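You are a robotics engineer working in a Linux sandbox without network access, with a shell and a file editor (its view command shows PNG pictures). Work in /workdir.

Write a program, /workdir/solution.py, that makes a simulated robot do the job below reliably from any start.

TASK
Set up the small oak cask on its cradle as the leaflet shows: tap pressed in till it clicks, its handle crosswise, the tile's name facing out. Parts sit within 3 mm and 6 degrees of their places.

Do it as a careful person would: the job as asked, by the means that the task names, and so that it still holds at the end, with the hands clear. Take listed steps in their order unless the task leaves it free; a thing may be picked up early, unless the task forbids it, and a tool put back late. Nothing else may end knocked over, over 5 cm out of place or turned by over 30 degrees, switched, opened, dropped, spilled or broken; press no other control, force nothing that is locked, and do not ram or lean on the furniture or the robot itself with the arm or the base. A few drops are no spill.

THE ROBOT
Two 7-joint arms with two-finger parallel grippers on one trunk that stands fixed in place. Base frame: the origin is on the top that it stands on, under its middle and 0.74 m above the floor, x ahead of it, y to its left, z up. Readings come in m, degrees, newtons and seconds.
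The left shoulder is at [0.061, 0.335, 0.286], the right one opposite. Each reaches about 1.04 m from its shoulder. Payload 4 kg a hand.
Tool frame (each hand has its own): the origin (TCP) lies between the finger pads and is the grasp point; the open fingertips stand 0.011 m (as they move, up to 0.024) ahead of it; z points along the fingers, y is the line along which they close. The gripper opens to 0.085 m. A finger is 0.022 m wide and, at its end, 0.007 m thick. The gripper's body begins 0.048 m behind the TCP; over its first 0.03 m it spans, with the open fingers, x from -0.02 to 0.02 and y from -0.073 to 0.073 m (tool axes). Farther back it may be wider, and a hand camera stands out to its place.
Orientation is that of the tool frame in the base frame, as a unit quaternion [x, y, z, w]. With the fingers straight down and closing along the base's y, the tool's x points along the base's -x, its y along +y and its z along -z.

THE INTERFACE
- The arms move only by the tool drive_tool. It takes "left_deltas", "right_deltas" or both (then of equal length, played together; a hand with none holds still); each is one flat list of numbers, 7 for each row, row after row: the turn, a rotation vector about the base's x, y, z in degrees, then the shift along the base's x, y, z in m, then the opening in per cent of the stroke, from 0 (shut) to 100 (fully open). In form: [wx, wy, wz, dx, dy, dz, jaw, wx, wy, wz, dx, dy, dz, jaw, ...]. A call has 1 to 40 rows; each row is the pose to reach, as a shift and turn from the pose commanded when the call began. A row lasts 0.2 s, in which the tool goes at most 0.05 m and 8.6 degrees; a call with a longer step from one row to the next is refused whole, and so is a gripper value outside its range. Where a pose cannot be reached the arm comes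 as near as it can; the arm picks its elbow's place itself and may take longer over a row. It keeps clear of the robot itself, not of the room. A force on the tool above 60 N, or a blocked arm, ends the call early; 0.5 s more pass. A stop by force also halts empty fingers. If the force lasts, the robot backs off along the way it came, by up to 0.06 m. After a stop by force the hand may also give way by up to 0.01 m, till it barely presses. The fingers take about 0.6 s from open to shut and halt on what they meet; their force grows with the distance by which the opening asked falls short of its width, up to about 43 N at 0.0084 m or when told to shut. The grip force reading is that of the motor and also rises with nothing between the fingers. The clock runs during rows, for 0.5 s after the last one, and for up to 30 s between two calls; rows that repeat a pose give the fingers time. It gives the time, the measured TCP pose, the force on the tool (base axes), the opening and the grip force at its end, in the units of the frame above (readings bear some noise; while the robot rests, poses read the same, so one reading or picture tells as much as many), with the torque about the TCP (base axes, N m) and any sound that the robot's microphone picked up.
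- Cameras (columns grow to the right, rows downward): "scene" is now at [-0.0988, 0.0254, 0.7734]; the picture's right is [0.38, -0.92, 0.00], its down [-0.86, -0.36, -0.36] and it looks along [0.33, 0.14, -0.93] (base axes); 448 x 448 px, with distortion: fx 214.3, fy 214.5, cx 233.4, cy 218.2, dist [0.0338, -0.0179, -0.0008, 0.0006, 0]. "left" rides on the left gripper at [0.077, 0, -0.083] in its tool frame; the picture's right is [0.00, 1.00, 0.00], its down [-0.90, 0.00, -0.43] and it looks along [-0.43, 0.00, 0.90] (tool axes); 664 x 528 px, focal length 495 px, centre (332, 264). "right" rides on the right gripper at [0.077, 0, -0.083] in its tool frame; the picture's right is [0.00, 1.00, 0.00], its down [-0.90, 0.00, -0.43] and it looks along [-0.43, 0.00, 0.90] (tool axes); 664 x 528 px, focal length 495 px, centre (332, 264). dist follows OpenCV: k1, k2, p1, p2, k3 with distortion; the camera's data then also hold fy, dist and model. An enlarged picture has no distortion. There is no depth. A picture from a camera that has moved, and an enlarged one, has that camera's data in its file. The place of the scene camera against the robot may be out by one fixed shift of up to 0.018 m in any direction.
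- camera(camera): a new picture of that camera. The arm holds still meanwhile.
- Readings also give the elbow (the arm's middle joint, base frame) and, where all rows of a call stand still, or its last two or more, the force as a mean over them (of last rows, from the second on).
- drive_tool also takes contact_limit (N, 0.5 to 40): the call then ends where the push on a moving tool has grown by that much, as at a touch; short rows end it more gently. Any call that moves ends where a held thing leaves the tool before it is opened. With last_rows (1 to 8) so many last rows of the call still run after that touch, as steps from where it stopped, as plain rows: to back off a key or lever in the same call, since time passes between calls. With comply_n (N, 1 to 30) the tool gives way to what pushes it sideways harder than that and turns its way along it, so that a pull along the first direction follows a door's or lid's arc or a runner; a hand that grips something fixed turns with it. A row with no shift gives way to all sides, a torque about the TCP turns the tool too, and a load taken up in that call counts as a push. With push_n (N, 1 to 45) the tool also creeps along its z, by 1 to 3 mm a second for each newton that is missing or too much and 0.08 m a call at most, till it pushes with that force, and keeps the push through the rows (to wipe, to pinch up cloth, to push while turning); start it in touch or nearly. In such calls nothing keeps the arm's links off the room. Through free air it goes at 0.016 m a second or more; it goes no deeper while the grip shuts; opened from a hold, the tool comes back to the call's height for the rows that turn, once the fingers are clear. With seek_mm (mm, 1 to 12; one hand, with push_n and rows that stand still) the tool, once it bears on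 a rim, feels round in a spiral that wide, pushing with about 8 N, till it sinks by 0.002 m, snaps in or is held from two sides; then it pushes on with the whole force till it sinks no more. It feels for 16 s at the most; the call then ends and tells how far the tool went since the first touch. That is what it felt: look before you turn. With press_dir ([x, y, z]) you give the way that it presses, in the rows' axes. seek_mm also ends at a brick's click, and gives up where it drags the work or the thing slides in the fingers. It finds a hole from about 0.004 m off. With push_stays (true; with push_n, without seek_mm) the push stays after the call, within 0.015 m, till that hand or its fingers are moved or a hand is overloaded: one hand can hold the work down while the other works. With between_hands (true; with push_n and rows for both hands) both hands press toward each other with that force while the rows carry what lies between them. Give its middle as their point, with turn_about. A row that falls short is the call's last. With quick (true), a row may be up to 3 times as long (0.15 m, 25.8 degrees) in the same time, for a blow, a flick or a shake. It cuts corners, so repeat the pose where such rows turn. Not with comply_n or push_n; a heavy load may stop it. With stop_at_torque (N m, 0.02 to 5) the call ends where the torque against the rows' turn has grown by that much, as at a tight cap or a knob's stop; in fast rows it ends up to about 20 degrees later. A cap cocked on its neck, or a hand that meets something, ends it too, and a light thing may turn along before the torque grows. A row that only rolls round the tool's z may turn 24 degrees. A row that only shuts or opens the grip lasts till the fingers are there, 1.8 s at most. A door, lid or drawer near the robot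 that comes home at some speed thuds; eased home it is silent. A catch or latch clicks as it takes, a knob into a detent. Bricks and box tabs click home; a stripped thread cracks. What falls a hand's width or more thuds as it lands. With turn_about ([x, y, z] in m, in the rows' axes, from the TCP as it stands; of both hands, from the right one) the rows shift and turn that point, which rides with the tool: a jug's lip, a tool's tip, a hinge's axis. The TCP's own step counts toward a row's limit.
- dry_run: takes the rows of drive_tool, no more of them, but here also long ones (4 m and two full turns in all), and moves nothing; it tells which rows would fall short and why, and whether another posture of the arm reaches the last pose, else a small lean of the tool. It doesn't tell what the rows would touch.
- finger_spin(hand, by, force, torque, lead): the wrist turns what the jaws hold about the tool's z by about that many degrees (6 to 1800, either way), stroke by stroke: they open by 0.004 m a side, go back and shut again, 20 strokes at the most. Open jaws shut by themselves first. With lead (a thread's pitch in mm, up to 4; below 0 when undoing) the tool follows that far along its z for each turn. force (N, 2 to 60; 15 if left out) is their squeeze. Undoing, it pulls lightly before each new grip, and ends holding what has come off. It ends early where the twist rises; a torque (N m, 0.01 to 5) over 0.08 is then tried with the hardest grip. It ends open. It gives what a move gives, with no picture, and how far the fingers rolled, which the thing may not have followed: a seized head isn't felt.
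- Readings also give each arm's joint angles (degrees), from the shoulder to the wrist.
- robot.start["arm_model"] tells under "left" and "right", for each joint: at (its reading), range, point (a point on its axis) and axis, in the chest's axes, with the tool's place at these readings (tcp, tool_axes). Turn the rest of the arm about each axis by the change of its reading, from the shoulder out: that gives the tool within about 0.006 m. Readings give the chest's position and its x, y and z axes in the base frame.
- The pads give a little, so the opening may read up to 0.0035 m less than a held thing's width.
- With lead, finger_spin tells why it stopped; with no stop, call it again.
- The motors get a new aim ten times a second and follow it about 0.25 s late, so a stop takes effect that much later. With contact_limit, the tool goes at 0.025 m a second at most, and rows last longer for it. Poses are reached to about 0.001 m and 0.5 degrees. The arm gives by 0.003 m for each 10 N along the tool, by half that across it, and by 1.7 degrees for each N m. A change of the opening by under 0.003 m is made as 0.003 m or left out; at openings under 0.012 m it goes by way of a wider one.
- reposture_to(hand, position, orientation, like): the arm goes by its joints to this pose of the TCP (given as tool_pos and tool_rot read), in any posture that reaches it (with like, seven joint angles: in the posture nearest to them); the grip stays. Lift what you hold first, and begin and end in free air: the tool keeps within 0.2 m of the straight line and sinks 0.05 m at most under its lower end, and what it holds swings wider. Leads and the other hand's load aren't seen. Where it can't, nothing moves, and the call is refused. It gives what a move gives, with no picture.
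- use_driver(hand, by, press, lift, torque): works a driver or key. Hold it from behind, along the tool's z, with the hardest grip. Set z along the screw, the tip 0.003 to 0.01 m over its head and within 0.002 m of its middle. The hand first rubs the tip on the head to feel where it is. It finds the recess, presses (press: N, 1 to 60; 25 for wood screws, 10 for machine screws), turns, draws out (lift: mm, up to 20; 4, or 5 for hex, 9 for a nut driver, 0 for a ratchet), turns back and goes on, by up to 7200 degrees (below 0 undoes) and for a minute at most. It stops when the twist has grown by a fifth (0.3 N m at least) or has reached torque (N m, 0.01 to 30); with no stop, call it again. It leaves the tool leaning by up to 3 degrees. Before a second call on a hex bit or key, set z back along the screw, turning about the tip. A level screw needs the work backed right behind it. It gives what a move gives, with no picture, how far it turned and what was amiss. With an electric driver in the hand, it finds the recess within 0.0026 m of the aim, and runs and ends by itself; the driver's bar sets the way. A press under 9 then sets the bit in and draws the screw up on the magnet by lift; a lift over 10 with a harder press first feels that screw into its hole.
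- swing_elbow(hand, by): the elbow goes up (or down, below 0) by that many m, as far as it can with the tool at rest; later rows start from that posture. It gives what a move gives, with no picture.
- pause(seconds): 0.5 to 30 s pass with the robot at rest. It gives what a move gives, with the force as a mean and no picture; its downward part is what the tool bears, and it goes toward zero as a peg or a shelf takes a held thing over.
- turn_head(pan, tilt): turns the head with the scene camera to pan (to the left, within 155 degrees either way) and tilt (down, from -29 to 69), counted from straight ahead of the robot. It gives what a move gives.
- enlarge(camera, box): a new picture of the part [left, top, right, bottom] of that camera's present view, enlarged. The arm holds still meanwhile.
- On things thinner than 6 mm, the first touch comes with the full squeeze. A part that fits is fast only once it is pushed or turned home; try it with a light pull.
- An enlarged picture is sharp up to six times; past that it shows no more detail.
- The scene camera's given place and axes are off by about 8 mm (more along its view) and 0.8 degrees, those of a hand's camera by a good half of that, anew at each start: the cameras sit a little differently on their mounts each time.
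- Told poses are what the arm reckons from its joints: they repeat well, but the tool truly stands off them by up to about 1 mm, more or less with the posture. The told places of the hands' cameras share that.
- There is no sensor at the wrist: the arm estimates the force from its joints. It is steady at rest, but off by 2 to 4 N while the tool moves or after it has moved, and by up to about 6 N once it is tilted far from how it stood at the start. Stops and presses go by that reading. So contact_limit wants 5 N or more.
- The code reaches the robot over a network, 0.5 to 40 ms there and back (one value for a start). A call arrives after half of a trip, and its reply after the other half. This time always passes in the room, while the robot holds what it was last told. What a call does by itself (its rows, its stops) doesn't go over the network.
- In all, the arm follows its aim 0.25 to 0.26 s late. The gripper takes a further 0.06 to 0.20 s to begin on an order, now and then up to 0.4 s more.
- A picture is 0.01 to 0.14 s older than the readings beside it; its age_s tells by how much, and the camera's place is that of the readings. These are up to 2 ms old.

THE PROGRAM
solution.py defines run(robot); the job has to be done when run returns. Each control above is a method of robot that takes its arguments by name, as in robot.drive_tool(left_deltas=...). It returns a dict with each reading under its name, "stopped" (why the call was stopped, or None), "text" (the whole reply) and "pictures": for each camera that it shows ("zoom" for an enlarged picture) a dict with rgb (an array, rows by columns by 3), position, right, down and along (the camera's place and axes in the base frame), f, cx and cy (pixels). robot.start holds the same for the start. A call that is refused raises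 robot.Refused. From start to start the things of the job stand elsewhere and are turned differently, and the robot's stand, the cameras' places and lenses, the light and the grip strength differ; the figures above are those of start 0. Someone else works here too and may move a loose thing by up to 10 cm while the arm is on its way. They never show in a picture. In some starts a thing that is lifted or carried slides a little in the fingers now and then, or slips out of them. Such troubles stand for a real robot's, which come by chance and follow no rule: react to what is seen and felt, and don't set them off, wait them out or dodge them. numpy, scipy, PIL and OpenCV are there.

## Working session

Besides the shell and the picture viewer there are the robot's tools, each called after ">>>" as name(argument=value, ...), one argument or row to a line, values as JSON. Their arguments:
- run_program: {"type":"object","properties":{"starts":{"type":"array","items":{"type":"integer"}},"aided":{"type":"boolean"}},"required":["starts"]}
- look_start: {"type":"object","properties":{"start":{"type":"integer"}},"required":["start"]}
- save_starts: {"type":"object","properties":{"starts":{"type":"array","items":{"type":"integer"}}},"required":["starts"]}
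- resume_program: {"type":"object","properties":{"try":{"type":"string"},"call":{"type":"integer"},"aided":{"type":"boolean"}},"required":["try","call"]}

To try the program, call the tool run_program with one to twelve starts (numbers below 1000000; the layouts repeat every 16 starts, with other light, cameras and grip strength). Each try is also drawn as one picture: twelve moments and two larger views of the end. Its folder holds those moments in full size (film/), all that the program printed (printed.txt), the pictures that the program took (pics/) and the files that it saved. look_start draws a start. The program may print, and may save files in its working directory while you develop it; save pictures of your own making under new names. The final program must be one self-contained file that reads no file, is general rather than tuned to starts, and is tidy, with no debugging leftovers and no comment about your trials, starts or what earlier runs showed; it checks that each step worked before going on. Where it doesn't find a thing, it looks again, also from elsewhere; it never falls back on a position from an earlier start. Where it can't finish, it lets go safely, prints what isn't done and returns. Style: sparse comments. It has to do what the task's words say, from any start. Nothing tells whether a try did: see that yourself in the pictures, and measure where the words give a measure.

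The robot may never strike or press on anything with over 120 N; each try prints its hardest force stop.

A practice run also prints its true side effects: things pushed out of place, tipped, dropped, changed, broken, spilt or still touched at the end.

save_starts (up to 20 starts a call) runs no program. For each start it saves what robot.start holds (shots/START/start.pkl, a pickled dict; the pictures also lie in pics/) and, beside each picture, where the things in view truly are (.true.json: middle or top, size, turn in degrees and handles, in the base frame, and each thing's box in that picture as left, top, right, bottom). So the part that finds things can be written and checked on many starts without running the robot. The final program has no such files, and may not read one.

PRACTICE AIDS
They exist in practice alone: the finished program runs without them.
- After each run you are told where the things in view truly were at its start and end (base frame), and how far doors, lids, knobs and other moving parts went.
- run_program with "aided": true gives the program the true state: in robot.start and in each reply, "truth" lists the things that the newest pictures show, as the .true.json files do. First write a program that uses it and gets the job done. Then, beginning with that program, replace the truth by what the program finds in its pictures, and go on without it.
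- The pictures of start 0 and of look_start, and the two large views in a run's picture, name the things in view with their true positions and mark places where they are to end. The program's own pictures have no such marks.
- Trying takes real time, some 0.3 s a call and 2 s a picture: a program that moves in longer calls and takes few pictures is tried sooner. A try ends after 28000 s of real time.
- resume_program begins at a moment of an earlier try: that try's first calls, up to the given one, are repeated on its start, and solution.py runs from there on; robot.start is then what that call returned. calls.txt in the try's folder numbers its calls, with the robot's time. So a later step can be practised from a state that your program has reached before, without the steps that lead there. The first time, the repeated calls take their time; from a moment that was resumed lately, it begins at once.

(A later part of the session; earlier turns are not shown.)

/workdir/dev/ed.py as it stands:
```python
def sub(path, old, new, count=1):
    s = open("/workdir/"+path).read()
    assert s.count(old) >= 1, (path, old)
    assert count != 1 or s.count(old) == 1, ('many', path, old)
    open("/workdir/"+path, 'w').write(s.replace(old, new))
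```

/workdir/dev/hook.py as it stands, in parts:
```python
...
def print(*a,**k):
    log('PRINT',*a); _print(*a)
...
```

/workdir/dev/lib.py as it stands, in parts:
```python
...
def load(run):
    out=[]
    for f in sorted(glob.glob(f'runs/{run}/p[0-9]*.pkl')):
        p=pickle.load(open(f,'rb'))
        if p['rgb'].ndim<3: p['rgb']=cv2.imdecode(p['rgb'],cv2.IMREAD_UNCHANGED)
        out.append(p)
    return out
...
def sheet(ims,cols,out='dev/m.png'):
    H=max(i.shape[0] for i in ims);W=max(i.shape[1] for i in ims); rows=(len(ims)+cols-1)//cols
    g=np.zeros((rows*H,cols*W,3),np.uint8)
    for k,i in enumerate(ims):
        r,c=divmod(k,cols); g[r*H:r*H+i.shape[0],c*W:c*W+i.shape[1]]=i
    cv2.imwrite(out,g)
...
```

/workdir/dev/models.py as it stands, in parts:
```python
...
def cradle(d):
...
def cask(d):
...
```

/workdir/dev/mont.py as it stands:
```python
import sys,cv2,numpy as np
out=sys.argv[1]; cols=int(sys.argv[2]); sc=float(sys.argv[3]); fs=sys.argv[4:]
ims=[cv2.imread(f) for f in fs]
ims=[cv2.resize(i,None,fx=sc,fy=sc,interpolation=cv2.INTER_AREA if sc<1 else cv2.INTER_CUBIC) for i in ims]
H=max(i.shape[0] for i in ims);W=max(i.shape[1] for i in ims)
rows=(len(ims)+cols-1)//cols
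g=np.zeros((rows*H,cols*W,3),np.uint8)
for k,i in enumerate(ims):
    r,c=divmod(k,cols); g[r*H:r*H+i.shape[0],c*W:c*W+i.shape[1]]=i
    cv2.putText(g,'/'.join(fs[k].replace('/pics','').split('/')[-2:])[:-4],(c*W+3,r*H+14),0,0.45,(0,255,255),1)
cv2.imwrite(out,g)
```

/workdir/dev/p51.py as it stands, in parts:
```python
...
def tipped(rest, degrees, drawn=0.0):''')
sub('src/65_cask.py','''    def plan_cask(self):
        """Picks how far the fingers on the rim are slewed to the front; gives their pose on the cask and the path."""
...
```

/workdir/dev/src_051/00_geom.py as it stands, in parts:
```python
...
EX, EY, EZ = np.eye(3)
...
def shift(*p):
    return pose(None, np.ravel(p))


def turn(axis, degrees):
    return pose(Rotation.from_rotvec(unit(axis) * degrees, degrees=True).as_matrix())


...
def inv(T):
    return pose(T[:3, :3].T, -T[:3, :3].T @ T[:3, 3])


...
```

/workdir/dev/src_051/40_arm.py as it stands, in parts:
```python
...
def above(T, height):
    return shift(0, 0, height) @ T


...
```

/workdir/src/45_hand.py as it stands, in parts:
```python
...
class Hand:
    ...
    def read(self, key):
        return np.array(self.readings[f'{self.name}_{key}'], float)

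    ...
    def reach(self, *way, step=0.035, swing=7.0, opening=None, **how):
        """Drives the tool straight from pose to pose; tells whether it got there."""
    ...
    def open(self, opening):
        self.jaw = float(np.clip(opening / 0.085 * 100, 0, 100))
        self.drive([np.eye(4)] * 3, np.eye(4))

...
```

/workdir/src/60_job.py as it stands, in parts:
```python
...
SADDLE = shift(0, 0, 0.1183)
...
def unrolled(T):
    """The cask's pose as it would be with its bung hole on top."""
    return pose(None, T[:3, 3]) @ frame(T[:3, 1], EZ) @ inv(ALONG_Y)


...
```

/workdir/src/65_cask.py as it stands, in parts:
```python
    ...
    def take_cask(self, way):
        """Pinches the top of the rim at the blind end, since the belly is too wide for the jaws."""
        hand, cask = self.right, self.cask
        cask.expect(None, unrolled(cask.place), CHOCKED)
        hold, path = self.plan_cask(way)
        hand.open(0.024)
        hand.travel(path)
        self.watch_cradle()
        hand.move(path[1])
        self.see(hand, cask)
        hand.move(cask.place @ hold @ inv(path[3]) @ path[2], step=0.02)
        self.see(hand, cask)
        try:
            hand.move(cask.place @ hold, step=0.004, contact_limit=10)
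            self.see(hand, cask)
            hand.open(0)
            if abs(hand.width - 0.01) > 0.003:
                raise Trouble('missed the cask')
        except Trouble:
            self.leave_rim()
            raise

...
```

```bash
cd /workdir && sed 's/J \[[^]]*\]//' runs/054_start177/log.txt | cut -c1-150 | grep -v "cradle\|^==\|slew\|repos"| tail -32; echo; sed 's/J \[[^]]*\]//' runs/053_start184/log.txt | cut -c1-150 | grep -A2 "see l" | grep "cask\|TROU" | cut -c7-; grep -c . runs/053_start184/log.txt; grep -A1 "see r" runs/053_start184/log.txt | awk '/cask/{printf "%s ",$2}'; python3 dev/mont.py dev/m.png 3 0.75 $(ls runs/054_start177/v* | tail -3)
```

```text
  82 drive r [343.2  54.5 167.8] F [0.9, 1.2, 0.2] [0.0, 0.4, 1.8] w 23.8 g 0.2    
83 see r slack [ 0.08  0.    0.06 -0.    0.   -0.01]
      cask 0.74 moved [ 1.38 -0.84  0.22 -0.    0.   -0.01] 
  84 drive r [343.   76.9 167.7] F [0.7, 1.2, 0.2] [-1.9, -2.5, -0.2] w 23.8 g 0.3    
85 see r slack [ 0.05  0.01 -0.02  0.    0.01  0.  ]
      cask 0.75 moved [-0.42  0.46  0.13  0.   -0.    0.07] 
  86 drive r [344.2  77.4 167.9] F [0.7, 1.2, 0.2] [-0.7, -0.8, 0.2] w 9.9 g 53.9    
  87 drive r [363.2  76.4 160.8] F [0.8, 1.0, 0.1] [-2.1, -0.7, 4.7] w 9.9 g 53.6    
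  88 drive r [363.8  75.8 160.3] F [0.8, 1.0, 0.1] [-0.6, -0.2, 1.1] w 24.1 g 0.0    
  89 drive r [363.5  45.2 160. ] F [0.9, 1.2, 0.0] [-0.5, 0.9, 0.6] w 24.1 g 0.0    
  90 drive r [363.4  45.4 160. ] F [0.7, 1.2, 0.1] [-0.8, 0.7, 0.4] w 24.1 g 0.0    
  91 drive r [363.4  45.4 289.9] F [0.8, 1.1, 0.1] [-0.1, -0.2, -0.6] w 24.1 g 0.1    
  93 drive r [343.9  54.8 243. ] F [0.8, 1.2, 0.1] [-1.8, 0.4, 1.9] w 24.1 g 0.0    
94 see r slack [ 0.1  -0.03 -0.    0.   -0.02 -0.04]
      cask 0.73 moved [-0.54 -0.56  0.28 -0.01 -0.    0.15] 
  95 drive r [343.4  53.7 168.2] F [0.8, 1.1, 0.0] [-1.1, -0.5, 0.7] w 24.1 g 0.1    
96 see r slack [ 0.01 -0.01  0.02 -0.   -0.03 -0.05]
      cask 0.75 moved [ 0.31 -0.43  0.01 -0.01  0.   -0.12] 
  97 drive r [343.5  76.4 167.7] F [0.7, 1.1, 0.0] [-1.4, -1.8, 0.1] w 24.1 g 0.3    
98 see r slack [-0.04  0.01 -0.01 -0.   -0.03 -0.03]
      cask 0.79 moved [-0.23  0.32 -0.12 -0.01 -0.    0.08] 
  99 drive r [343.8  77.7 169.9] F [0.8, 1.1, 0.1] [0.1, 0.4, 3.0] w 11.6 g 53.9    
  100 drive r [365.   77.5 164.6] F [0.7, 1.1, 0.0] [-2.2, -2.9, 8.5] w 10.9 g 53.2    
  101 drive r [365.1  77.2 164.2] F [0.7, 1.1, 0.0] [-1.2, -2.6, -0.7] w 24.1 g 0.1    
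  102 drive r [364.7  47.6 164.2] F [0.9, 1.1, 0.1] [-0.5, 0.0, -0.3] w 24.1 g 0.0    
  103 drive r [364.7  47.7 164.1] F [0.8, 1.2, 0.0] [-0.3, 0.0, -0.5] w 24.1 g 0.0    
  104 drive r [364.9  47.7 290. ] F [0.9, 1.1, 0.1] [-1.0, 0.4, -1.2] w 24.1 g 0.0    
  106 drive r [342.5  53.5 243.9] F [0.8, 1.1, 0.1] [-1.5, -0.5, 1.3] w 24.1 g 0.0    
107 see r slack [0. 0. 0. 0. 0. 0.]
      cask 0.22 moved [0. 0. 0. 0. 0. 0.] 
!! TROUBLE in take_cask the cask is not where it was expected
!! TROUBLE in roll_cask the cask is not where it was expected

cask 0.84 moved [-0.22 -0.38 -0.93 -0.29  0.28  0.16] seat [ 0.03 -2.51  0.31 -0.7   0.33  0.24]
cask 0.96 moved [-0.05  0.15  0.03 -0.02 -0.01  0.02] seat [ 0.   -0.09  0.08 -0.01 -0.01  0.02]
cask 0.83 moved [-0.83  0.25 -0.97 -0.84  0.73  0.62] seat [ 0.06 -2.67  0.44 -1.52  0.79  0.65]
cask 0.94 moved [ 0.03 -0.04  0.09  0.03 -0.33  0.01] seat [-0.   -0.08  0.01  0.04 -0.33  0.01]
cask 0.82 moved [-1.29  0.3  -1.2  -0.01  0.01  0.38] seat [ 0.09 -2.43  0.21 -1.55  0.08  0.72]
cask 0.93 moved [-0.12 -0.1   0.06  0.03 -0.11  0.  ] seat [-0.12 -0.15  0.01  0.04 -0.11  0.  ]
cask 0.84 moved [-1.65  0.51 -1.27  0.81 -1.36 -0.6 ] seat [-0.32 -2.04 -0.11 -0.7  -1.3  -0.01]
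cask 0.94 moved [-0.23 -0.15 -0.02  0.03  0.54  0.  ] seat [-0.23 -0.21 -0.01  0.03  0.54  0.  ]
cask 0.82 moved [-1.9  -1.21 -0.24 -1.82  0.01  1.24] seat [ 0.45 -4.25  0.51 -2.48  0.09  1.37]
cask 0.93 moved [-0.23 -0.12  0.01  0.05  0.82  0.05] seat [-0.03 -0.26 -0.2   0.08  0.82  0.08]
cask 0.84 moved [-2.08 -0.76 -1.72  0.76 -1.76 -1.19] seat [-0.02 -5.76 -0.   -1.69 -1.72  0.26]
cask 0.94 moved [-0.23 -0.15 -0.21  0.    0.62  0.02] seat [-0.17 -0.32 -0.23  0.    0.62  0.03]
cask 0.87 moved [ 3.59  1.05 -0.65 -0.99 -3.85  1.32] inhand [37.38 62.77 73.92]
cask 0.85 moved [-0.17 -1.58 -2.49 -1.96 -4.3  -1.19] inhand [39.49 57.6  78.96]
cask 0.44 moved [-0.65 27.14  0.9   2.1  -0.6  -0.55] seat [-0.33 -3.1  -0.23  1.66 -0.73 -0.4 ]
cask 0.95 moved [ 0.17  1.96 -0.24 -1.61  0.98  1.25] seat [ 0.07  1.73 -0.19 -1.61  0.98  1.24]
cask 0.94 moved [-0.67 -0.37 -1.12 -0.12 -2.4   0.05] seat [ 0.1  -1.46  0.18 -0.4  -2.3   0.27]
cask 0.94 moved [ 0.   -0.01 -0.04  0.   -0.09  0.02] seat [ 0.02 -0.05 -0.04  0.   -0.09  0.02]
cask 0.95 moved [-0.25  0.08 -2.18  0.03 -0.17  0.46] seat [ 0.2  -1.23 -0.45 -0.37 -0.06  0.34]
cask 0.95 moved [-0.01 -0.04 -0.09  0.   -0.02  0.02] seat [ 0.02 -0.09 -0.09 -0.   -0.02  0.02]
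cask 0.98 moved [-0.35  0.41  0.37  0.07  0.8  -0.18] seat [ 0.3  -1.39 -0.17 -0.29  0.72 -0.12]
374
0.74 0.78 0.80 0.69 0.79 0.85 0.66 0.79 0.83 0.71 0.85 0.86 0.64 0.67 0.75 0.68 0.79 0.84 0.69 0.80 0.85 0.63 0.80 0.84 0.67 0.79 0.84 0.69 0.87 0.91 0.69 0.81 0.84 0.71 0.78 0.83 0.66 0.79 0.84 0.70 0.81 0.86 
```

View /workdir/dev/m.png

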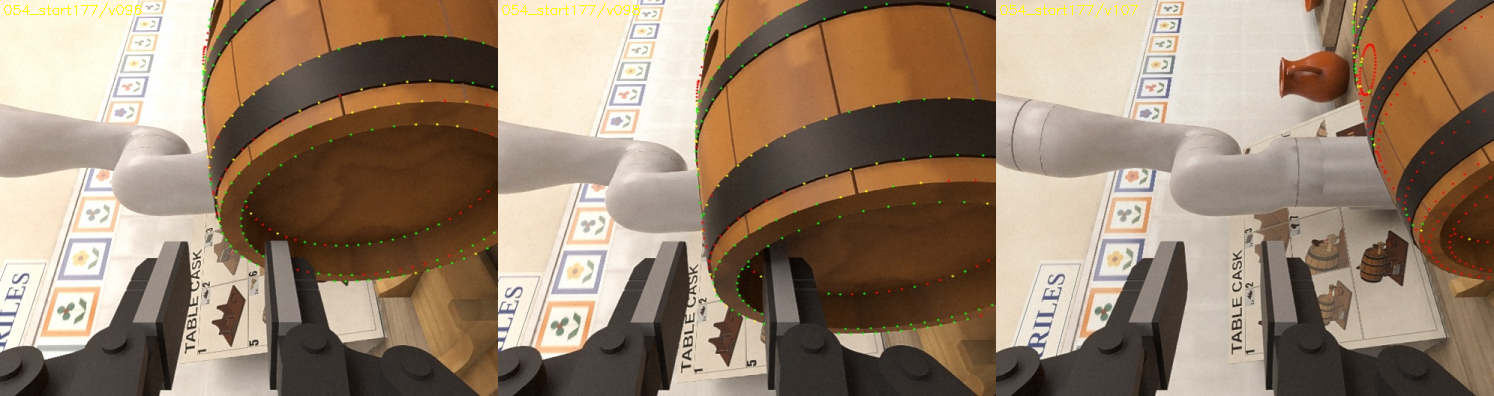

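```bash
cd /workdir && cat > dev/p52.py <<'EOF'
from ed import sub
sub('src/65_cask.py','''        hand, cask = self.right, self.cask
        way = [self.cradle.T @ SADDLE @ shift(0, cask.T[1, 3], 0.001) @ turn(EY, t * degrees) for t in (0, 0.5, 1)]
        self.take_cask(way)
        hold = inv(cask.place) @ hand.place
        hand.reach(*(T @ hold for T in way), step=0.004, swing=2)
''','''        hand, cask = self.right, self.cask
        rolls = [turn(EY, t * degrees) for t in (0, 0.5, 1)]
        self.take_cask([unrolled(cask.place) @ roll for roll in rolls])
        hand.reach(*(above(cask.place @ roll @ inv(cask.place) @ hand.place, 0.001) for roll in rolls), step=0.004, swing=2)
''')
EOF
PYTHONPATH=dev python3 dev/p52.py && python3 dev/build.py dev/hook.py dev/e14.py
```

```text
(no output)
```

>>> resume_program(
  try="035_start9",
  call=66,
)

```text
start 9: the program ran to its end; ended at 251 s after 51 calls; force stops 0; side effects: none; picture: runs/055_start9/film.png
truly, at the start (base frame, m): cask cradle middle [0.306, 0.152, 0.042], turned 90.0 degrees; name tile middle [0.113, -0.098, 0.034], turned 86.0 degrees; drip cup middle [0.36, -0.033, 0.015], turned 127.0 degrees; small oak cask middle [0.078, 0.157, 0.074], turned -178.0 degrees; tap handle middle [0.3, 0.492, 0.032], turned 115.0 degrees; cask bung middle [0.277, 0.542, 0.031], turned 115.0 degrees; wooden tap middle [0.334, 0.417, 0.028], turned -155.0 degrees; tap holder middle [0.308, 0.474, 0.012], turned 115.0 degrees; tile holder middle [0.115, -0.069, 0.012], turned 86.0 degrees; cask chock middle [0.078, 0.157, 0.02], turned 92.0 degrees
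truly, at the end (base frame, m): cask cradle middle [0.306, 0.152, 0.042], turned 90.0 degrees; name tile middle [0.372, 0.119, 0.034], turned 90.0 degrees; drip cup middle [0.285, 0.237, 0.027], turned 126.0 degrees; small oak cask middle [0.285, 0.12, 0.118], turned -180.0 degrees; tap handle middle [0.3, 0.492, 0.032], turned 115.0 degrees; cask bung middle [0.277, 0.542, 0.031], turned 115.0 degrees; wooden tap middle [0.334, 0.417, 0.028], turned -155.0 degrees; cask chock middle [0.095, 0.165, 0.02], turned 93.0 degrees; tap holder middle [0.308, 0.474, 0.012], turned 115.0 degrees; tile holder middle [0.115, -0.069, 0.012], turned 86.0 degrees
restoring 035_start9/c066.pkl 0.0
Trying again: the cask is not where it was expected.
```

>>> resume_program(
  try="035_start5",
  call=66,
)

```text
start 5: the program ran to its end; ended at 324 s after 94 calls; force stops 0; side effects: none; picture: runs/056_start5/film.png
truly, at the start (base frame, m): cask cradle middle [0.306, 0.152, 0.042], turned 90.0 degrees; name tile middle [0.198, -0.109, 0.034], turned 101.0 degrees; drip cup middle [0.315, -0.133, 0.015], turned 68.0 degrees; small oak cask middle [0.111, 0.157, 0.074], turned 177.0 degrees; tap handle middle [0.253, 0.436, 0.032], turned 119.0 degrees; cask bung middle [0.226, 0.484, 0.031], turned 119.0 degrees; wooden tap middle [0.293, 0.363, 0.028], turned -151.0 degrees; tap holder middle [0.262, 0.418, 0.012], turned 119.0 degrees; tile holder middle [0.192, -0.079, 0.012], turned 101.0 degrees; cask chock middle [0.111, 0.157, 0.02], turned 87.0 degrees
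truly, at the end (base frame, m): cask cradle middle [0.308, 0.153, 0.042], turned 91.0 degrees; name tile middle [0.376, 0.123, 0.034], turned 92.0 degrees; drip cup middle [0.286, 0.236, 0.027], turned 70.0 degrees; small oak cask middle [0.288, 0.115, 0.119], turned -179.0 degrees; tap handle middle [0.253, 0.436, 0.032], turned 119.0 degrees; cask bung middle [0.226, 0.484, 0.031], turned 119.0 degrees; wooden tap middle [0.293, 0.363, 0.028], turned -151.0 degrees; tile holder middle [0.192, -0.079, 0.012], turned 101.0 degrees; tap holder middle [0.262, 0.418, 0.012], turned 119.0 degrees; cask chock middle [0.124, 0.139, 0.02], turned 94.0 degrees
restoring 035_start5/c066.pkl 0.0
Trying again: the cask is not where it was expected.
```

>>> resume_program(
  try="035_start15",
  call=73,
)

```text
start 15: the program ran to its end; ended at 201 s after 14 calls; force stops 0; side effects: none; picture: runs/057_start15/film.png
truly, at the start (base frame, m): cask cradle middle [0.306, 0.252, 0.042], turned 90.0 degrees; name tile middle [0.132, -0.07, 0.034], turned 95.0 degrees; drip cup middle [0.225, 0.01, 0.015], turned 67.0 degrees; small oak cask middle [0.11, 0.17, 0.074], turned 158.0 degrees; tap handle middle [0.32, 0.534, 0.032], turned 70.0 degrees; cask bung middle [0.339, 0.586, 0.031], turned 70.0 degrees; vent peg middle [0.125, 0.005, 0.033], turned 95.0 degrees; wooden tap middle [0.292, 0.457, 0.028], turned 160.0 degrees; tap holder middle [0.313, 0.516, 0.012], turned 70.0 degrees; tile holder middle [0.129, -0.04, 0.012], turned 95.0 degrees
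truly, at the end (base frame, m): cask cradle middle [0.306, 0.252, 0.042], turned 90.0 degrees; name tile middle [0.373, 0.22, 0.034], turned 90.0 degrees; drip cup middle [0.285, 0.336, 0.027], turned 70.0 degrees; small oak cask middle [0.089, 0.17, 0.085], turned 130.0 degrees; tap handle middle [0.32, 0.534, 0.032], turned 70.0 degrees; cask bung middle [0.339, 0.586, 0.031], turned 70.0 degrees; vent peg middle [0.125, 0.005, 0.033], turned 95.0 degrees; wooden tap middle [0.292, 0.457, 0.028], turned 160.0 degrees; cask chock middle [0.116, 0.164, 0.02], turned 76.0 degrees; tap holder middle [0.313, 0.516, 0.012], turned 70.0 degrees; tile holder middle [0.129, -0.04, 0.012], turned 95.0 degrees; cask leaflet middle [-0.102, 0.337, 0.133], turned 88.0 degrees
restoring 035_start15/c073.pkl 0.0
Trying again: the cask is not where it was expected.
lost the cask
```

```bash
cd /workdir && cat > dev/t50.py <<'EOF'
exec(open('dev/lib.py').read())
ims=[]
for run in ('057_start15','047_start7','050_start14','056_start5'):
    P=load(run); print(run,len(P),[f[-7:-4] for f in sorted(glob.glob(f'runs/{run}/p[0-9]*.pkl'))][:9])
    for p in P[1:5]:
        ims.append(cv2.resize(p['rgb'][...,2::-1],None,fx=.55,fy=.55,interpolation=cv2.INTER_AREA))
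    while len(ims)%4: ims.append(ims[-1]*0)
sheet(ims,4)
EOF
python3 dev/t50.py; grep -A2 "see l" runs/056_start5/log.txt | grep cask | cut -c7-120; grep -A2 "see r" runs/057_start15/log.txt | grep cask | cut -c7-70
```

```text
057_start15 5 ['077', '082', '084', '086', '087']
047_start7 6 ['070', '075', '077', '079', '081', '082']
050_start14 7 ['070', '074', '076', '078', '080', '082', '083']
056_start5 26 ['070', '075', '077', '083', '085', '087', '091', '093', '098']
cask 0.88 moved [ 3.52  2.29  2.23  0.64 -4.58  0.56] inhand [53.98 60.58 63.52]
cask 0.85 moved [-0.07 -1.14 -2.24 -1.74 -1.6   1.19] inhand [56.56 56.91 66.73]
cask 0.44 moved [-0.39 27.48 -1.22  2.13 -1.57 -0.36] seat [-0.77 -3.25 -0.56  1.67 -1.35 -0.34]
cask 0.91 moved [ 0.39  2.71 -0.39 -0.26  0.04  1.97] seat [ 0.34  2.28 -0.14 -0.28  0.04  1.96]
cask 0.85 moved [-0.41  2.31 -0.71  0.1  -1.28 -0.  ] seat [-0.32  0.14 -0.1  -0.18 -1.2  -0.11]
cask 0.96 moved [-0.11 -0.05  0.06  0.    0.41 -0.01] seat [-0.12 -0.04  0.08  0.    0.42 -0.  ]
cask 0.83 moved [-0.75  0.95  0.44 -2.26 -1.9   1.91] seat [ 0.53 -0.97  0.67 -2.39 -1.81  1.91]
cask 0.94 moved [-0.04 -0.07  0.18 -0.    0.02  0.07] seat [ 0.16 -0.1  -0.01  0.02  0.02  0.1 ]
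cask 0.85 moved [-1.99 -1.25 -1.45  1.11 -1.73 -2.1 ] seat [-0.33 -4.78 -0.08 -1.3  -1.7  -0.07]
cask 0.95 moved [-0.33 -0.32 -0.47  0.06  0.93  0.06] seat [-0.32 -0.6  -0.48  0.07  0.93  0.07]
cask 0.94 moved [-0.39  1.57 -0.26 -0.05 -1.46 -0.03] seat [-0.38 -5.17  0.13 -1.3  -1.36 -0.12]
cask 0.94 moved [-0.09 -0.16 -0.23 -0.02 -0.05 -0.  ] seat [-0.13 -0.3  -0.23 -0.02 -0.05  0.01]
cask 0.97 moved [ 0.69  0.73 -0.03  0.69  0.36  0.02] seat [ 0.29 -4.44 -0.12 -0.62 -1.05 -0.24]
cask 0.07 moved [0. 0. 0. 0. 0. 0.] 
UBLE in take_cask the cask is not where it was expected
cask 0.10 moved [0. 0. 0. 0. 0. 0.] 
cask 0.14 moved [-0.49 -0.08  0.   -0.   -0.   -0.06] seat [0. 0
cask 0.11 moved [0. 0. 0. 0. 0. 0.] 
cask 0.10 moved [0. 0. 0. 0. 0. 0.] seat [0. 0. 0. 0. 0. 0.]
cask 0.11 moved [0. 0. 0. 0. 0. 0.] 
cask 0.10 moved [ 0.09 -0.56  0.   -0.   -0.    0.44] seat [0. 0
```

View /workdir/dev/m.png

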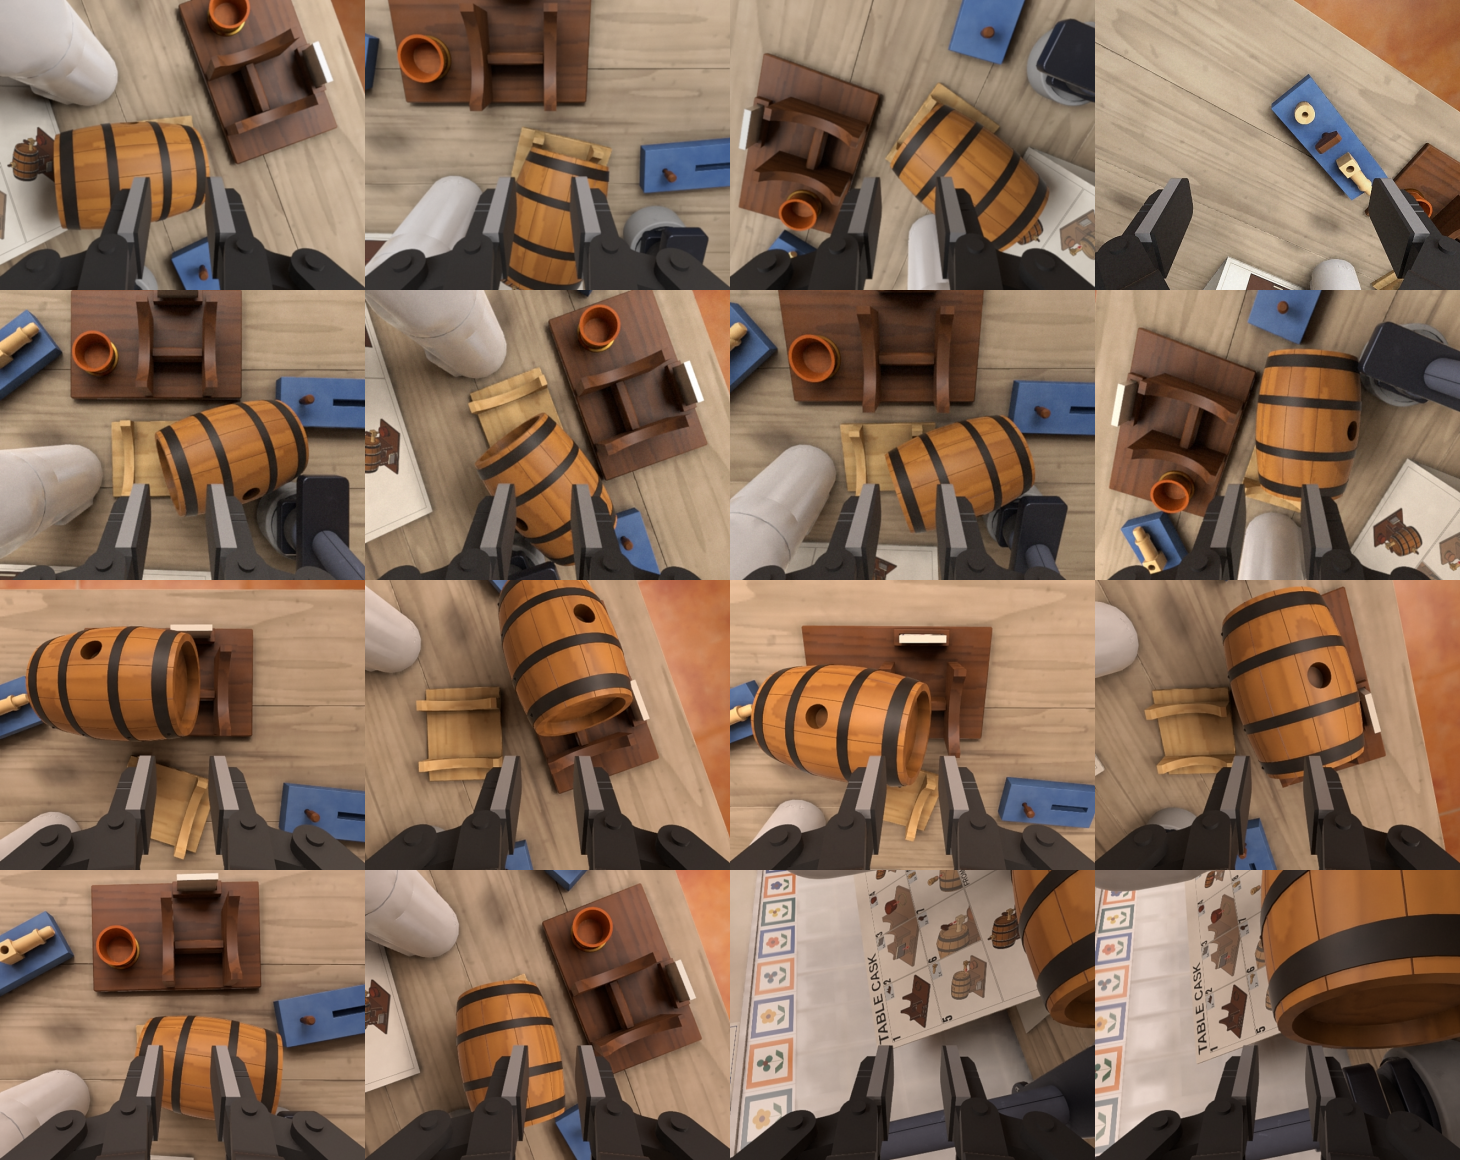

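```bash
cd /workdir; ls; wc -l src/*.py; cat src/65_cask.py
```

```text
dev
pics
runs
shots
solution.py
src
start0
  108 src/00_geom.py
  107 src/10_shape.py
  123 src/20_parts.py
  208 src/30_fit.py
  125 src/35_find.py
   80 src/40_arm.py
  151 src/45_hand.py
  160 src/50_bench.py
  384 src/60_job.py
  176 src/65_cask.py
  110 src/70_run.py
 1732 total
    # ------------------------------------------------------------ the cask

    def plan_cask(self, way):
        """Picks how far the fingers on the rim are slewed to the front; gives their pose on the cask and their path."""
        cask, seat, plans = self.cask.place, self.cradle.T @ SADDLE, []

        def room(*way):
            return min(self.room_along(way, 0.024) / MM, 8)

        for slew in range(10, 56, 5):
            hold = rim_grip(slew)
            start, *carried, end = (T @ hold for T in (cask, *way))
            least, near = max(((room(T, start), T) for T in (cask @ shift(x, -0.024, 0) @ hold for x in (0, 0.008, -0.008))),
                              key=itemgetter(0))
            least = min(least, self.room_for(end, 0.01, (self.cask,)) / MM)
            for swing, out in ((0, 0), (8, 0.01), (0, -0.01), (20, 0.03)) if least > 0 else ():
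                via = pose((turn(EZ, swing) @ near)[:3, :3], near[:3, 3] + [out, 0, 0.075])
                path = [above(seat @ hold, 0.125), via, near, start, *carried, end]
                worth = self.right.arm.follow(path)[1]
                if worth > -50 and (clear := min(least, room(*path[:3]))) > 0:
                    plans.append((2 * clear + min(worth, 5) - abs(slew - 30) / 4, hold, path))
        if not plans:
            raise Trouble('no room to take the cask')
        return max(plans, key=itemgetter(0))[1:]

    def watch_cradle(self):
        self.left.stand_at(gaze(carry(self.cradle.T, (0, 0.04, 0.11)), 0.34, 65, 45))

    def take_cask(self, way):
        """Pinches the top of the rim at the blind end, since the belly is too wide for the jaws."""
        hand, cask = self.right, self.cask
        cask.expect(None, unrolled(cask.place), CHOCKED)
        hold, path = self.plan_cask(way)
        hand.open(0.024)
        hand.travel(path)
        self.watch_cradle()
        hand.move(path[1])
        self.see(hand, cask)
        hand.move(cask.place @ hold @ inv(path[3]) @ path[2], step=0.02)
        self.see(hand, cask)
        try:
            hand.move(cask.place @ hold, step=0.004, contact_limit=10)
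            self.see(hand, cask)
            hand.open(0)
            if abs(hand.width - 0.01) > 0.003:
                raise Trouble('missed the cask')
        except Trouble:
            self.leave_rim()
            raise

    def leave_rim(self):
        self.right.open(0.024)
        self.right.reach(shift(-0.03 * self.cask.place[:3, 1]) @ self.right.place, step=0.006)

    def carry_cask(self):
        """Hangs the cask over and lowers it on its heel; the wedge-shaped rim hinges in the pinch, by up to SAG."""
        hand, cask = self.right, self.cask
        rest, pinch, width = cask.place, inv(hand.place) @ cask.place, hand.width
        cask.expect(hand, pinch @ SAG, PINCHED)

        def follow(relation, *way, **how):
            hand.move(*(T @ inv(relation) for T in way), **how)

        follow(pinch @ HALF_SAG, *way_up(rest), step=0.007, swing=2.5)
        if hand.width < min(width, 0.01) - 0.001:
            follow(pinch @ HALF_SAG, *way_up(rest)[-2::-1], rest, step=0.007, swing=2.5)
            cask.expect(None, rest, LOOSE)
            raise Trouble('the cask slid in the pinch')
        follow(pinch @ HALF_SAG, *way_over(rest, self.cradle.T @ SADDLE), step=0.015, swing=3)
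        self.study(self.left.look(), self.cradle, cask)
        sunk = -np.degrees(untwist(inv(pinch @ HALF_SAG) @ cask.T)[3])
        cask.expect(hand, cask.T @ RIM @ turn(EX, sunk) @ inv(RIM), PINCHED)
        follow(cask.T, *(tipped(self.cradle.T @ SADDLE, degrees) for degrees in (25, 16, 7)), step=0.006, swing=2)
        self.study(self.left.look(), self.cradle, cask)
        follow(cask.T, above(self.cradle.T @ SADDLE, 0.001), step=0.003, swing=1.5)
        hand.reach(above(hand.place, -0.003), step=0.002)

    def move_cask(self):
        cask, rest, seat = self.cask, unrolled(self.cask.place), self.cradle.T @ SADDLE
        self.take_cask([T @ inv(HALF_SAG) for T in (*way_up(rest), *way_over(rest, seat), seat)])
        try:
            self.carry_cask()
        except Trouble as trouble:
            if cask.held:
                if self.right.width > 0.005:
                    self.right.reach(above(self.right.place, -0.15), step=0.005, contact_limit=5)
                cask.come_loose()
            trouble.lost = cask
            raise
        finally:
            self.leave_rim()

    def roll_cask(self, degrees):
        """Turns the cask in its saddles by the rim, with a part of its weight taken off them."""
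        hand, cask = self.right, self.cask
        rolls = [turn(EY, t * degrees) for t in (0, 0.5, 1)]
        self.take_cask([unrolled(cask.place) @ roll for roll in rolls])
        hand.reach(*(above(cask.place @ roll @ inv(cask.place) @ hand.place, 0.001) for roll in rolls), step=0.004, swing=2)
        self.leave_rim()

    @property
    def saddled(self):
        T = inv(self.cradle.T @ SADDLE) @ self.cask.place
        return (np.abs(T[:3, 3]) < np.array([2, 6, 2]) * MM).all() and angle(T[:3, 1], EY) < 3.5

    def seat_cask(self):
        """Lays the cask in its saddles, and rolls it there if the bung hole is not on top."""
        cask = self.cask
        if not self.saddled:
            self.move_cask()
        for _ in range(9):
            self.watch_cradle()
            view = self.left.look()
            cask.sit(self.cradle, SADDLE, (1, 3, 2, 2, 3, 2))
            self.study(view, cask)
            find_roll(view, cask)
            if self.study(view, cask)[cask] < SEEN:
                raise Missing(cask)
            if not self.saddled:
                break
            roll = np.degrees(untwist(cask.T)[4])
            if abs(roll) < 1.5:
                return cask.sit(self.cradle, SADDLE, SADDLED)
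            self.roll_cask(np.clip(-roll, -25, 25))
        raise Trouble('the cask does not sit right')

    def hold_down(self):
        """Bears on the cask with open fingers, so that it neither slides nor tips under the other hand."""
        hand, astride = self.right, grip(-90, 10, (0, -22, 52.6), 64)
        if not self.held_down:
            hand.open(0.064)
            hand.travel([back(self.cask.place @ astride, 0.06), self.cask.place @ astride])
            self.see(hand, self.cask)
            hand.move(above(self.cask.place @ astride, 0.008), step=0.012)
            hand.zero()
            self.held_down = True
            hand.reach(above(self.cask.place @ astride, -0.003), step=0.003)
        for _ in range(8):
            if np.linalg.norm(hand.load - HOLD_DOWN * EZ) < 5:
                return
            bear({hand: HOLD_DOWN * EZ})
        if hand.load[2] < HOLD_DOWN - 10:
            raise Trouble('could not hold the cask down')

    def let_up(self):
        if self.held_down:
            self.held_down = False
            self.right.reach(above(self.right.place, 0.005), step=0.0012, opening=0.074)

    def inspect(self, *parts):
        """Looks at the cradle from the front, where shifts along the cask show best."""
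        self.park(self.right)
        self.left.open(0.085)
        self.left.travel([gaze(carry(self.cradle.T, (0, 0.03, 0.1)), 0.33, 10, 42)])
        self.see(self.left, self.cradle, *parts)

    def centre_cask(self, tolerance=0.0016):
        """Pushes the cask along its saddles, by the top of a rim, till it lies in their middle."""
        hand, end, give = self.left, 0, 0.0028
        for pushes in range(5):
            self.inspect(self.cask)
            offset = self.cask.T[1, 3]
            if abs(offset) < min(tolerance + 0.0003 * pushes, 0.0026):
                return
            give += np.clip(offset * end, -0.002, 0.002)
            end = np.sign(offset)
            touch = self.cradle.T @ SADDLE @ grip(90 * end, 0, (0, 91 * end, 41), 0)
            clear = shift(self.cradle.T[:3, 1] * (offset + 0.005 * end)) @ touch
            hand.open(0)
            hand.travel([above(clear, 0.04), touch])
            self.see(hand, self.cask)
            touch = self.cask.place @ grip(90 * end, 0, (0, 91 * end, 41), 0)
            hand.move(shift(self.cradle.T[:3, 1] * 0.005 * end) @ touch, step=0.01)
            hand.reach(shift(-self.cradle.T[:3, 1] * (offset + give * end)) @ touch, step=0.001)
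            hand.move(clear, step=0.003)
        raise Trouble('the cask is off the middle of the cradle')
```

```bash
cd /workdir; cat src/70_run.py; cat dev/build.py; cat dev/hook.py
```

```text
    # ------------------------------------------------------------ troubles

    def spot(self, view, part, last):
        """Whether the view shows the part where it was, in its seat, or lying about."""
        def assume(parent, T):
            part.expect(parent, T, LOOSE if parent or part is self.cask else STANDING)

        def test(parent, T):
            assume(parent, T)
            return self.study(view, part)[part], parent, part.T

        places = [(part.parent, part.T)]
        job = self.fittings.get(part)
        if job and np.linalg.norm((job.goal()[:3, 3] - last)[:2]) < 0.05:
            places.append((job.support, job.seat))
        elif part is self.cask:
            places.append((self.cradle, SADDLE))
        results = [test(*place) for place in places]
        if part.rests and max(map(itemgetter(0), results)) < 0.8 and self.discover(view, part, last, 0.16):
            results.append(test(None, part.T))
        score, *place = max(results, key=itemgetter(0))
        found = score > (SEEN if place[0] and not part.rests else 0.65)
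        assume(*(place if found else places[0]))
        return found

    def find_again(self, part):
        """Looks from several sides for a part, and for what it sits on."""
        last = part.place[:3, 3] * [1, 1, 0]
        hand = self.left if last[1] > 0.3 else self.right
        for viewpoint in self.viewpoints(hand, last, 0.42, (0, 70, -70), (0, 20)):
            hand.travel([viewpoint])
            view = hand.look()
            if all(self.spot(view, link, last) for link in part.chain):
                return self.park(hand)
        raise Trouble(f'lost the {part.name}')

    def recover(self, trouble):
        """Takes the hands out of the way, and looks for whatever has been moved or dropped."""
        lost = trouble.lost
        for part, job in self.fittings.items():
            if part.held and job.hand.width < job.grip.width / 2:
                part.come_loose()
                lost = part
        if apart(self.cask.T, SADDLE)[0] > 0.006 and self.cask.parent is self.cradle:
            lost = self.cask
        self.park(self.left)
        self.park(self.right)
        if lost:
            self.find_again(lost)

    def insist(self, step, *arguments):
        for _ in range(4):
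            try:
                return step(*arguments)
            except Trouble as trouble:
                print(f'Trying again: {trouble}.')
                self.recover(trouble)
        return step(*arguments)

    def put_back(self, job):
        part, hand = job.part, job.hand
        hand.travel([above(job.source, 0.04) @ inv(part.T)])
        self.study(hand.look(), part)
        hand.reach(job.source @ inv(part.T), step=0.004, contact_limit=8)
        hand.open(job.grip.release)
        hand.reach(back(hand.place, 0.04), step=0.012)

    def withdraw(self):
        """Puts whatever is held back where it came from, and takes the hands away."""
        for job in self.fittings.values():
            if job.part.held and job.hand.width > job.grip.width / 2:
                with suppress(Trouble):
                    self.park(self.other(job.hand))
                    self.put_back(job)
        for hand in (self.left, self.right):
            with suppress(Trouble):
                self.park(hand)

    def check_all(self):
        for part, job in self.fittings.items():
            if part.parent is not job.support or job.askew:
                self.fit_part(part)
        self.centre_cask(0.0022)
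        self.see(self.left, *self.fittings, least=0.55)
        for job in self.fittings.values():
            self.confirm(job)


def run(robot):
    job = Job(robot)
    steps = [('finding the parts', job.look_round),
             ('finding the name on the tile', job.read_tile),
             ('the tile', job.fit_part, job.tile),
             ('the cup', job.fit_part, job.cup),
             ('the cask', job.seat_cask),
             ('the tap', job.fit_part, job.tap),
             ('the handle', job.fit_part, job.handle),
             ('centring the cask', job.centre_cask),
             ('the bung', job.fit_part, job.bung),
             ('the vent peg', job.fit_part, job.peg),
             ('the last check', job.check_all)]
    try:
        while steps:
            job.insist(*steps[0][1:])
            del steps[0]
        print('The cask is set up.')
    except (Trouble, robot.Refused) as trouble:
        print(f'Gave up, since {trouble}. Not done: {", ".join(name for name, *_ in steps)}.')
    job.withdraw()
import sys,glob
parts=sorted(glob.glob('src/*.py'))+sys.argv[1:]
open('solution.py','w').write(''.join(open(f).read() for f in parts))
compile(open('solution.py').read(),'solution.py','exec')


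import pickle
np.set_printoptions(precision=2,suppress=True,linewidth=200)
TRUTH={}
_call=Hand.call
_n=[0]
def vec(T):
    v=untwist(T); return np.r_[v[:3]*1e3,np.degrees(v[3:])]
_log=open('log.txt','w')
_print=print
def log(*a):
    _print(*a,file=_log,flush=True)
def print(*a,**k):
    log('PRINT',*a); _print(*a)
def _logged(self,control,**a):
    try: r=_call(self,control,**a)
    except self.robot.Refused as e:
        log('REFUSED',control,self.name,e); raise
    for t in r.get('truth') or []: TRUTH[t['name']]=t
    _n[0]+=1
    if control in('camera','enlarge'):
        p=dict(next(iter(r['pictures'].values()))); p.update(hand=self.name,width=self.width,told=self.told,truth=dict(TRUTH),joints=self.read('joint angles'))
        p['rgb']=cv2.imencode('.png',p['rgb'])[1]
        pickle.dump(p,open(f'p{_n[0]:03d}.pkl','wb'))
    else:
        extra=[l for l in r['text'].split('\n') if not l.startswith(('time','left_','right_','chest','head pan','left joints','right joints','stopped'))]
        both=len([k for k in a if 'deltas' in k])>1
        log(f'  {_n[0]}',control[:5],self.name[0],np.round(self.told[:3,3]*1e3,1),*([np.round(np.array(r['right_tool_pos'])*1e3,1)] if both else []),'F',r['left_ft_force'],r['right_ft_force'],'w',round(self.width*1e3,1),'g',r.get(self.name+'_finger_force'),'J',np.round(self.read('joint angles')).astype(int),('STOP '+r['stopped'][:150]) if r['stopped'] else '',('UNLIKE '+str(np.round(a['like']))) if 'like' in a and np.abs(self.read('joint angles')-a['like'])[3:].max()>25 else '',' | '.join(extra)[:300])
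    return r
Hand.call=_logged
def _state(j):
    return {p.name:dict(T=p.T,prior=p.prior,sigma=p.sigma,parent=p.parent and p.parent.name) for p in j.parts}
_study=Bench.study
def _seen(self,v,*w):
    old={p:p.place for p in self.parts}; before=_state(self); bias=v.hand.bias
    s=_study(self,v,*w)
    log(f'{_n[0]} see',v.hand.name[0],'slack',vec(v.slack.T))
    for p,a in s.items():
        log(f'      {p.name} {a:.2f} moved',vec(inv(old[p])@p.place),('inhand '+str(vec(p.T)[:3])) if isinstance(p.parent,Hand) else ('seat '+str(vec(inv(p.prior)@p.T))) if p.parent else '')
    im=v.rgb[...,::-1].copy()
    for b in s:
        P,uv,n,_=v.outline(b,self.parts)
        if len(uv)==0: continue
        off,cl=v.edges_near(uv,n,3)
        for q,o,c in zip(uv,off,cl):
            cv2.circle(im,tuple(np.round(q*16).astype(int)),14,(0,255,0) if abs(o)<0.7 and c>0.1 else (0,255,255) if abs(o)<1.3 and c>.1 else (0,0,255),-1,cv2.LINE_AA,4)
    cv2.imwrite(f'v{_n[0]:03d}.jpg',im)
    pickle.dump(dict(mount=v.hand.mount.T,slack=v.slack.T,before=before,after=_state(self),wanted=[p.name for p in w],told={h.name:(h.told,h.bias) for h in (self.left,self.right)}),open(f's{_n[0]:03d}.pkl','wb'))
    return s
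Bench.study=_seen
def _wrap(name):
    f=getattr(Job,name)
    def g(self,*a,**k):
        what=a[0] if a else None
        tag=getattr(getattr(what,'part',what),'name','')
        log('==',name,tag,_n[0])
        if name in('fit_part','seat_cask','centre_cask','set_in','recover'): checkpoint(self,f'{_n[0]:03d}')
        try: r=f(self,*a,**k)
        except Trouble as e:
            log('!! TROUBLE in',name,e); raise
        if name=='plan':
            h=what.grip.hold; log('   plan: side',yaw_of(r[1]).round(),yaw_of(r[5]).round(),'lean',angle(h[:3,2],-EZ).round(),'roll',np.degrees(np.arcsin(h[2,1])).round())
        if name=='plan_cask': log('   slew',round(angle(r[0][:3,2],EY)))
        return r
    setattr(Job,name,g)
for _name in ('plan','plan_cask','take','set_in','press_home','fit_part','take_cask','seat_cask','hold_down','centre_cask','inspect','find_again','recover','read_tile','carry_cask','roll_cask','check_all','put_back','straighten'):
    if hasattr(Job,_name): _wrap(_name)

def checkpoint(j,tag):
    st=dict(n=_n[0],readings={k:v for k,v in j.readings.items() if k not in('pictures',)},parts=_state(j),held=j.held_down,
      extra={p.name:(f.source,f.clicks,f.force) for p,f in j.fittings.items()},fittings={p.name:(f.seat,f.grip and vars(f.grip)) for p,f in j.fittings.items()},
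      hands={h.name:dict(mount=h.mount.T,bias=h.bias,tare=h.tare,jaw=h.jaw) for h in (j.left,j.right)})
    pickle.dump(st,open(f'c{tag}.pkl','wb'))
def restore(robot,path=None):
    if path is None:
        import glob
        def near(f):
            r=pickle.load(open(f,'rb'))['readings']
            return sum(np.abs(np.subtract(r[k],robot.start[k])).sum() for k in ('left_joint angles','right_joint angles'))+abs(r['time']-robot.start['time'])/10
        path=min(sorted(glob.glob('/workdir/runs/0[2-9]*/c[0-9]*.pkl')),key=near); print('restoring',path[14:],round(near(path),1))
    st=pickle.load(open(path,'rb'))
    class R:
        def __getattr__(s,k): return getattr(robot,k)
    r=R(); r.start={**st['readings'],**robot.start}
    j=Job(r); _n[0]=st['n']; by={p.name:p for p in (*j.parts,j.left,j.right)}; j.held_down=st['held']
    for p in j.parts:
        d=st['parts'][p.name]
        for k in('T','prior','sigma'): setattr(p,k,d[k])
        p.parent=d['parent'] and by[d['parent']]
    for p,f in j.fittings.items():
        f.seat,g=st['fittings'][p.name]; f.grip=g and Grip(**g)
        if 'extra' in st: f.source,f.clicks,f.force=st['extra'][p.name]
    for h in (j.left,j.right):
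        d=st['hands'][h.name]; h.mount.T=d['mount']; h.bias=d['bias']; h.tare=d['tare']; h.jaw=d['jaw']
        if h.name+'_aim' in st['readings']: j.readings[h.name+'_aim']=st['readings'][h.name+'_aim']
    return j
```

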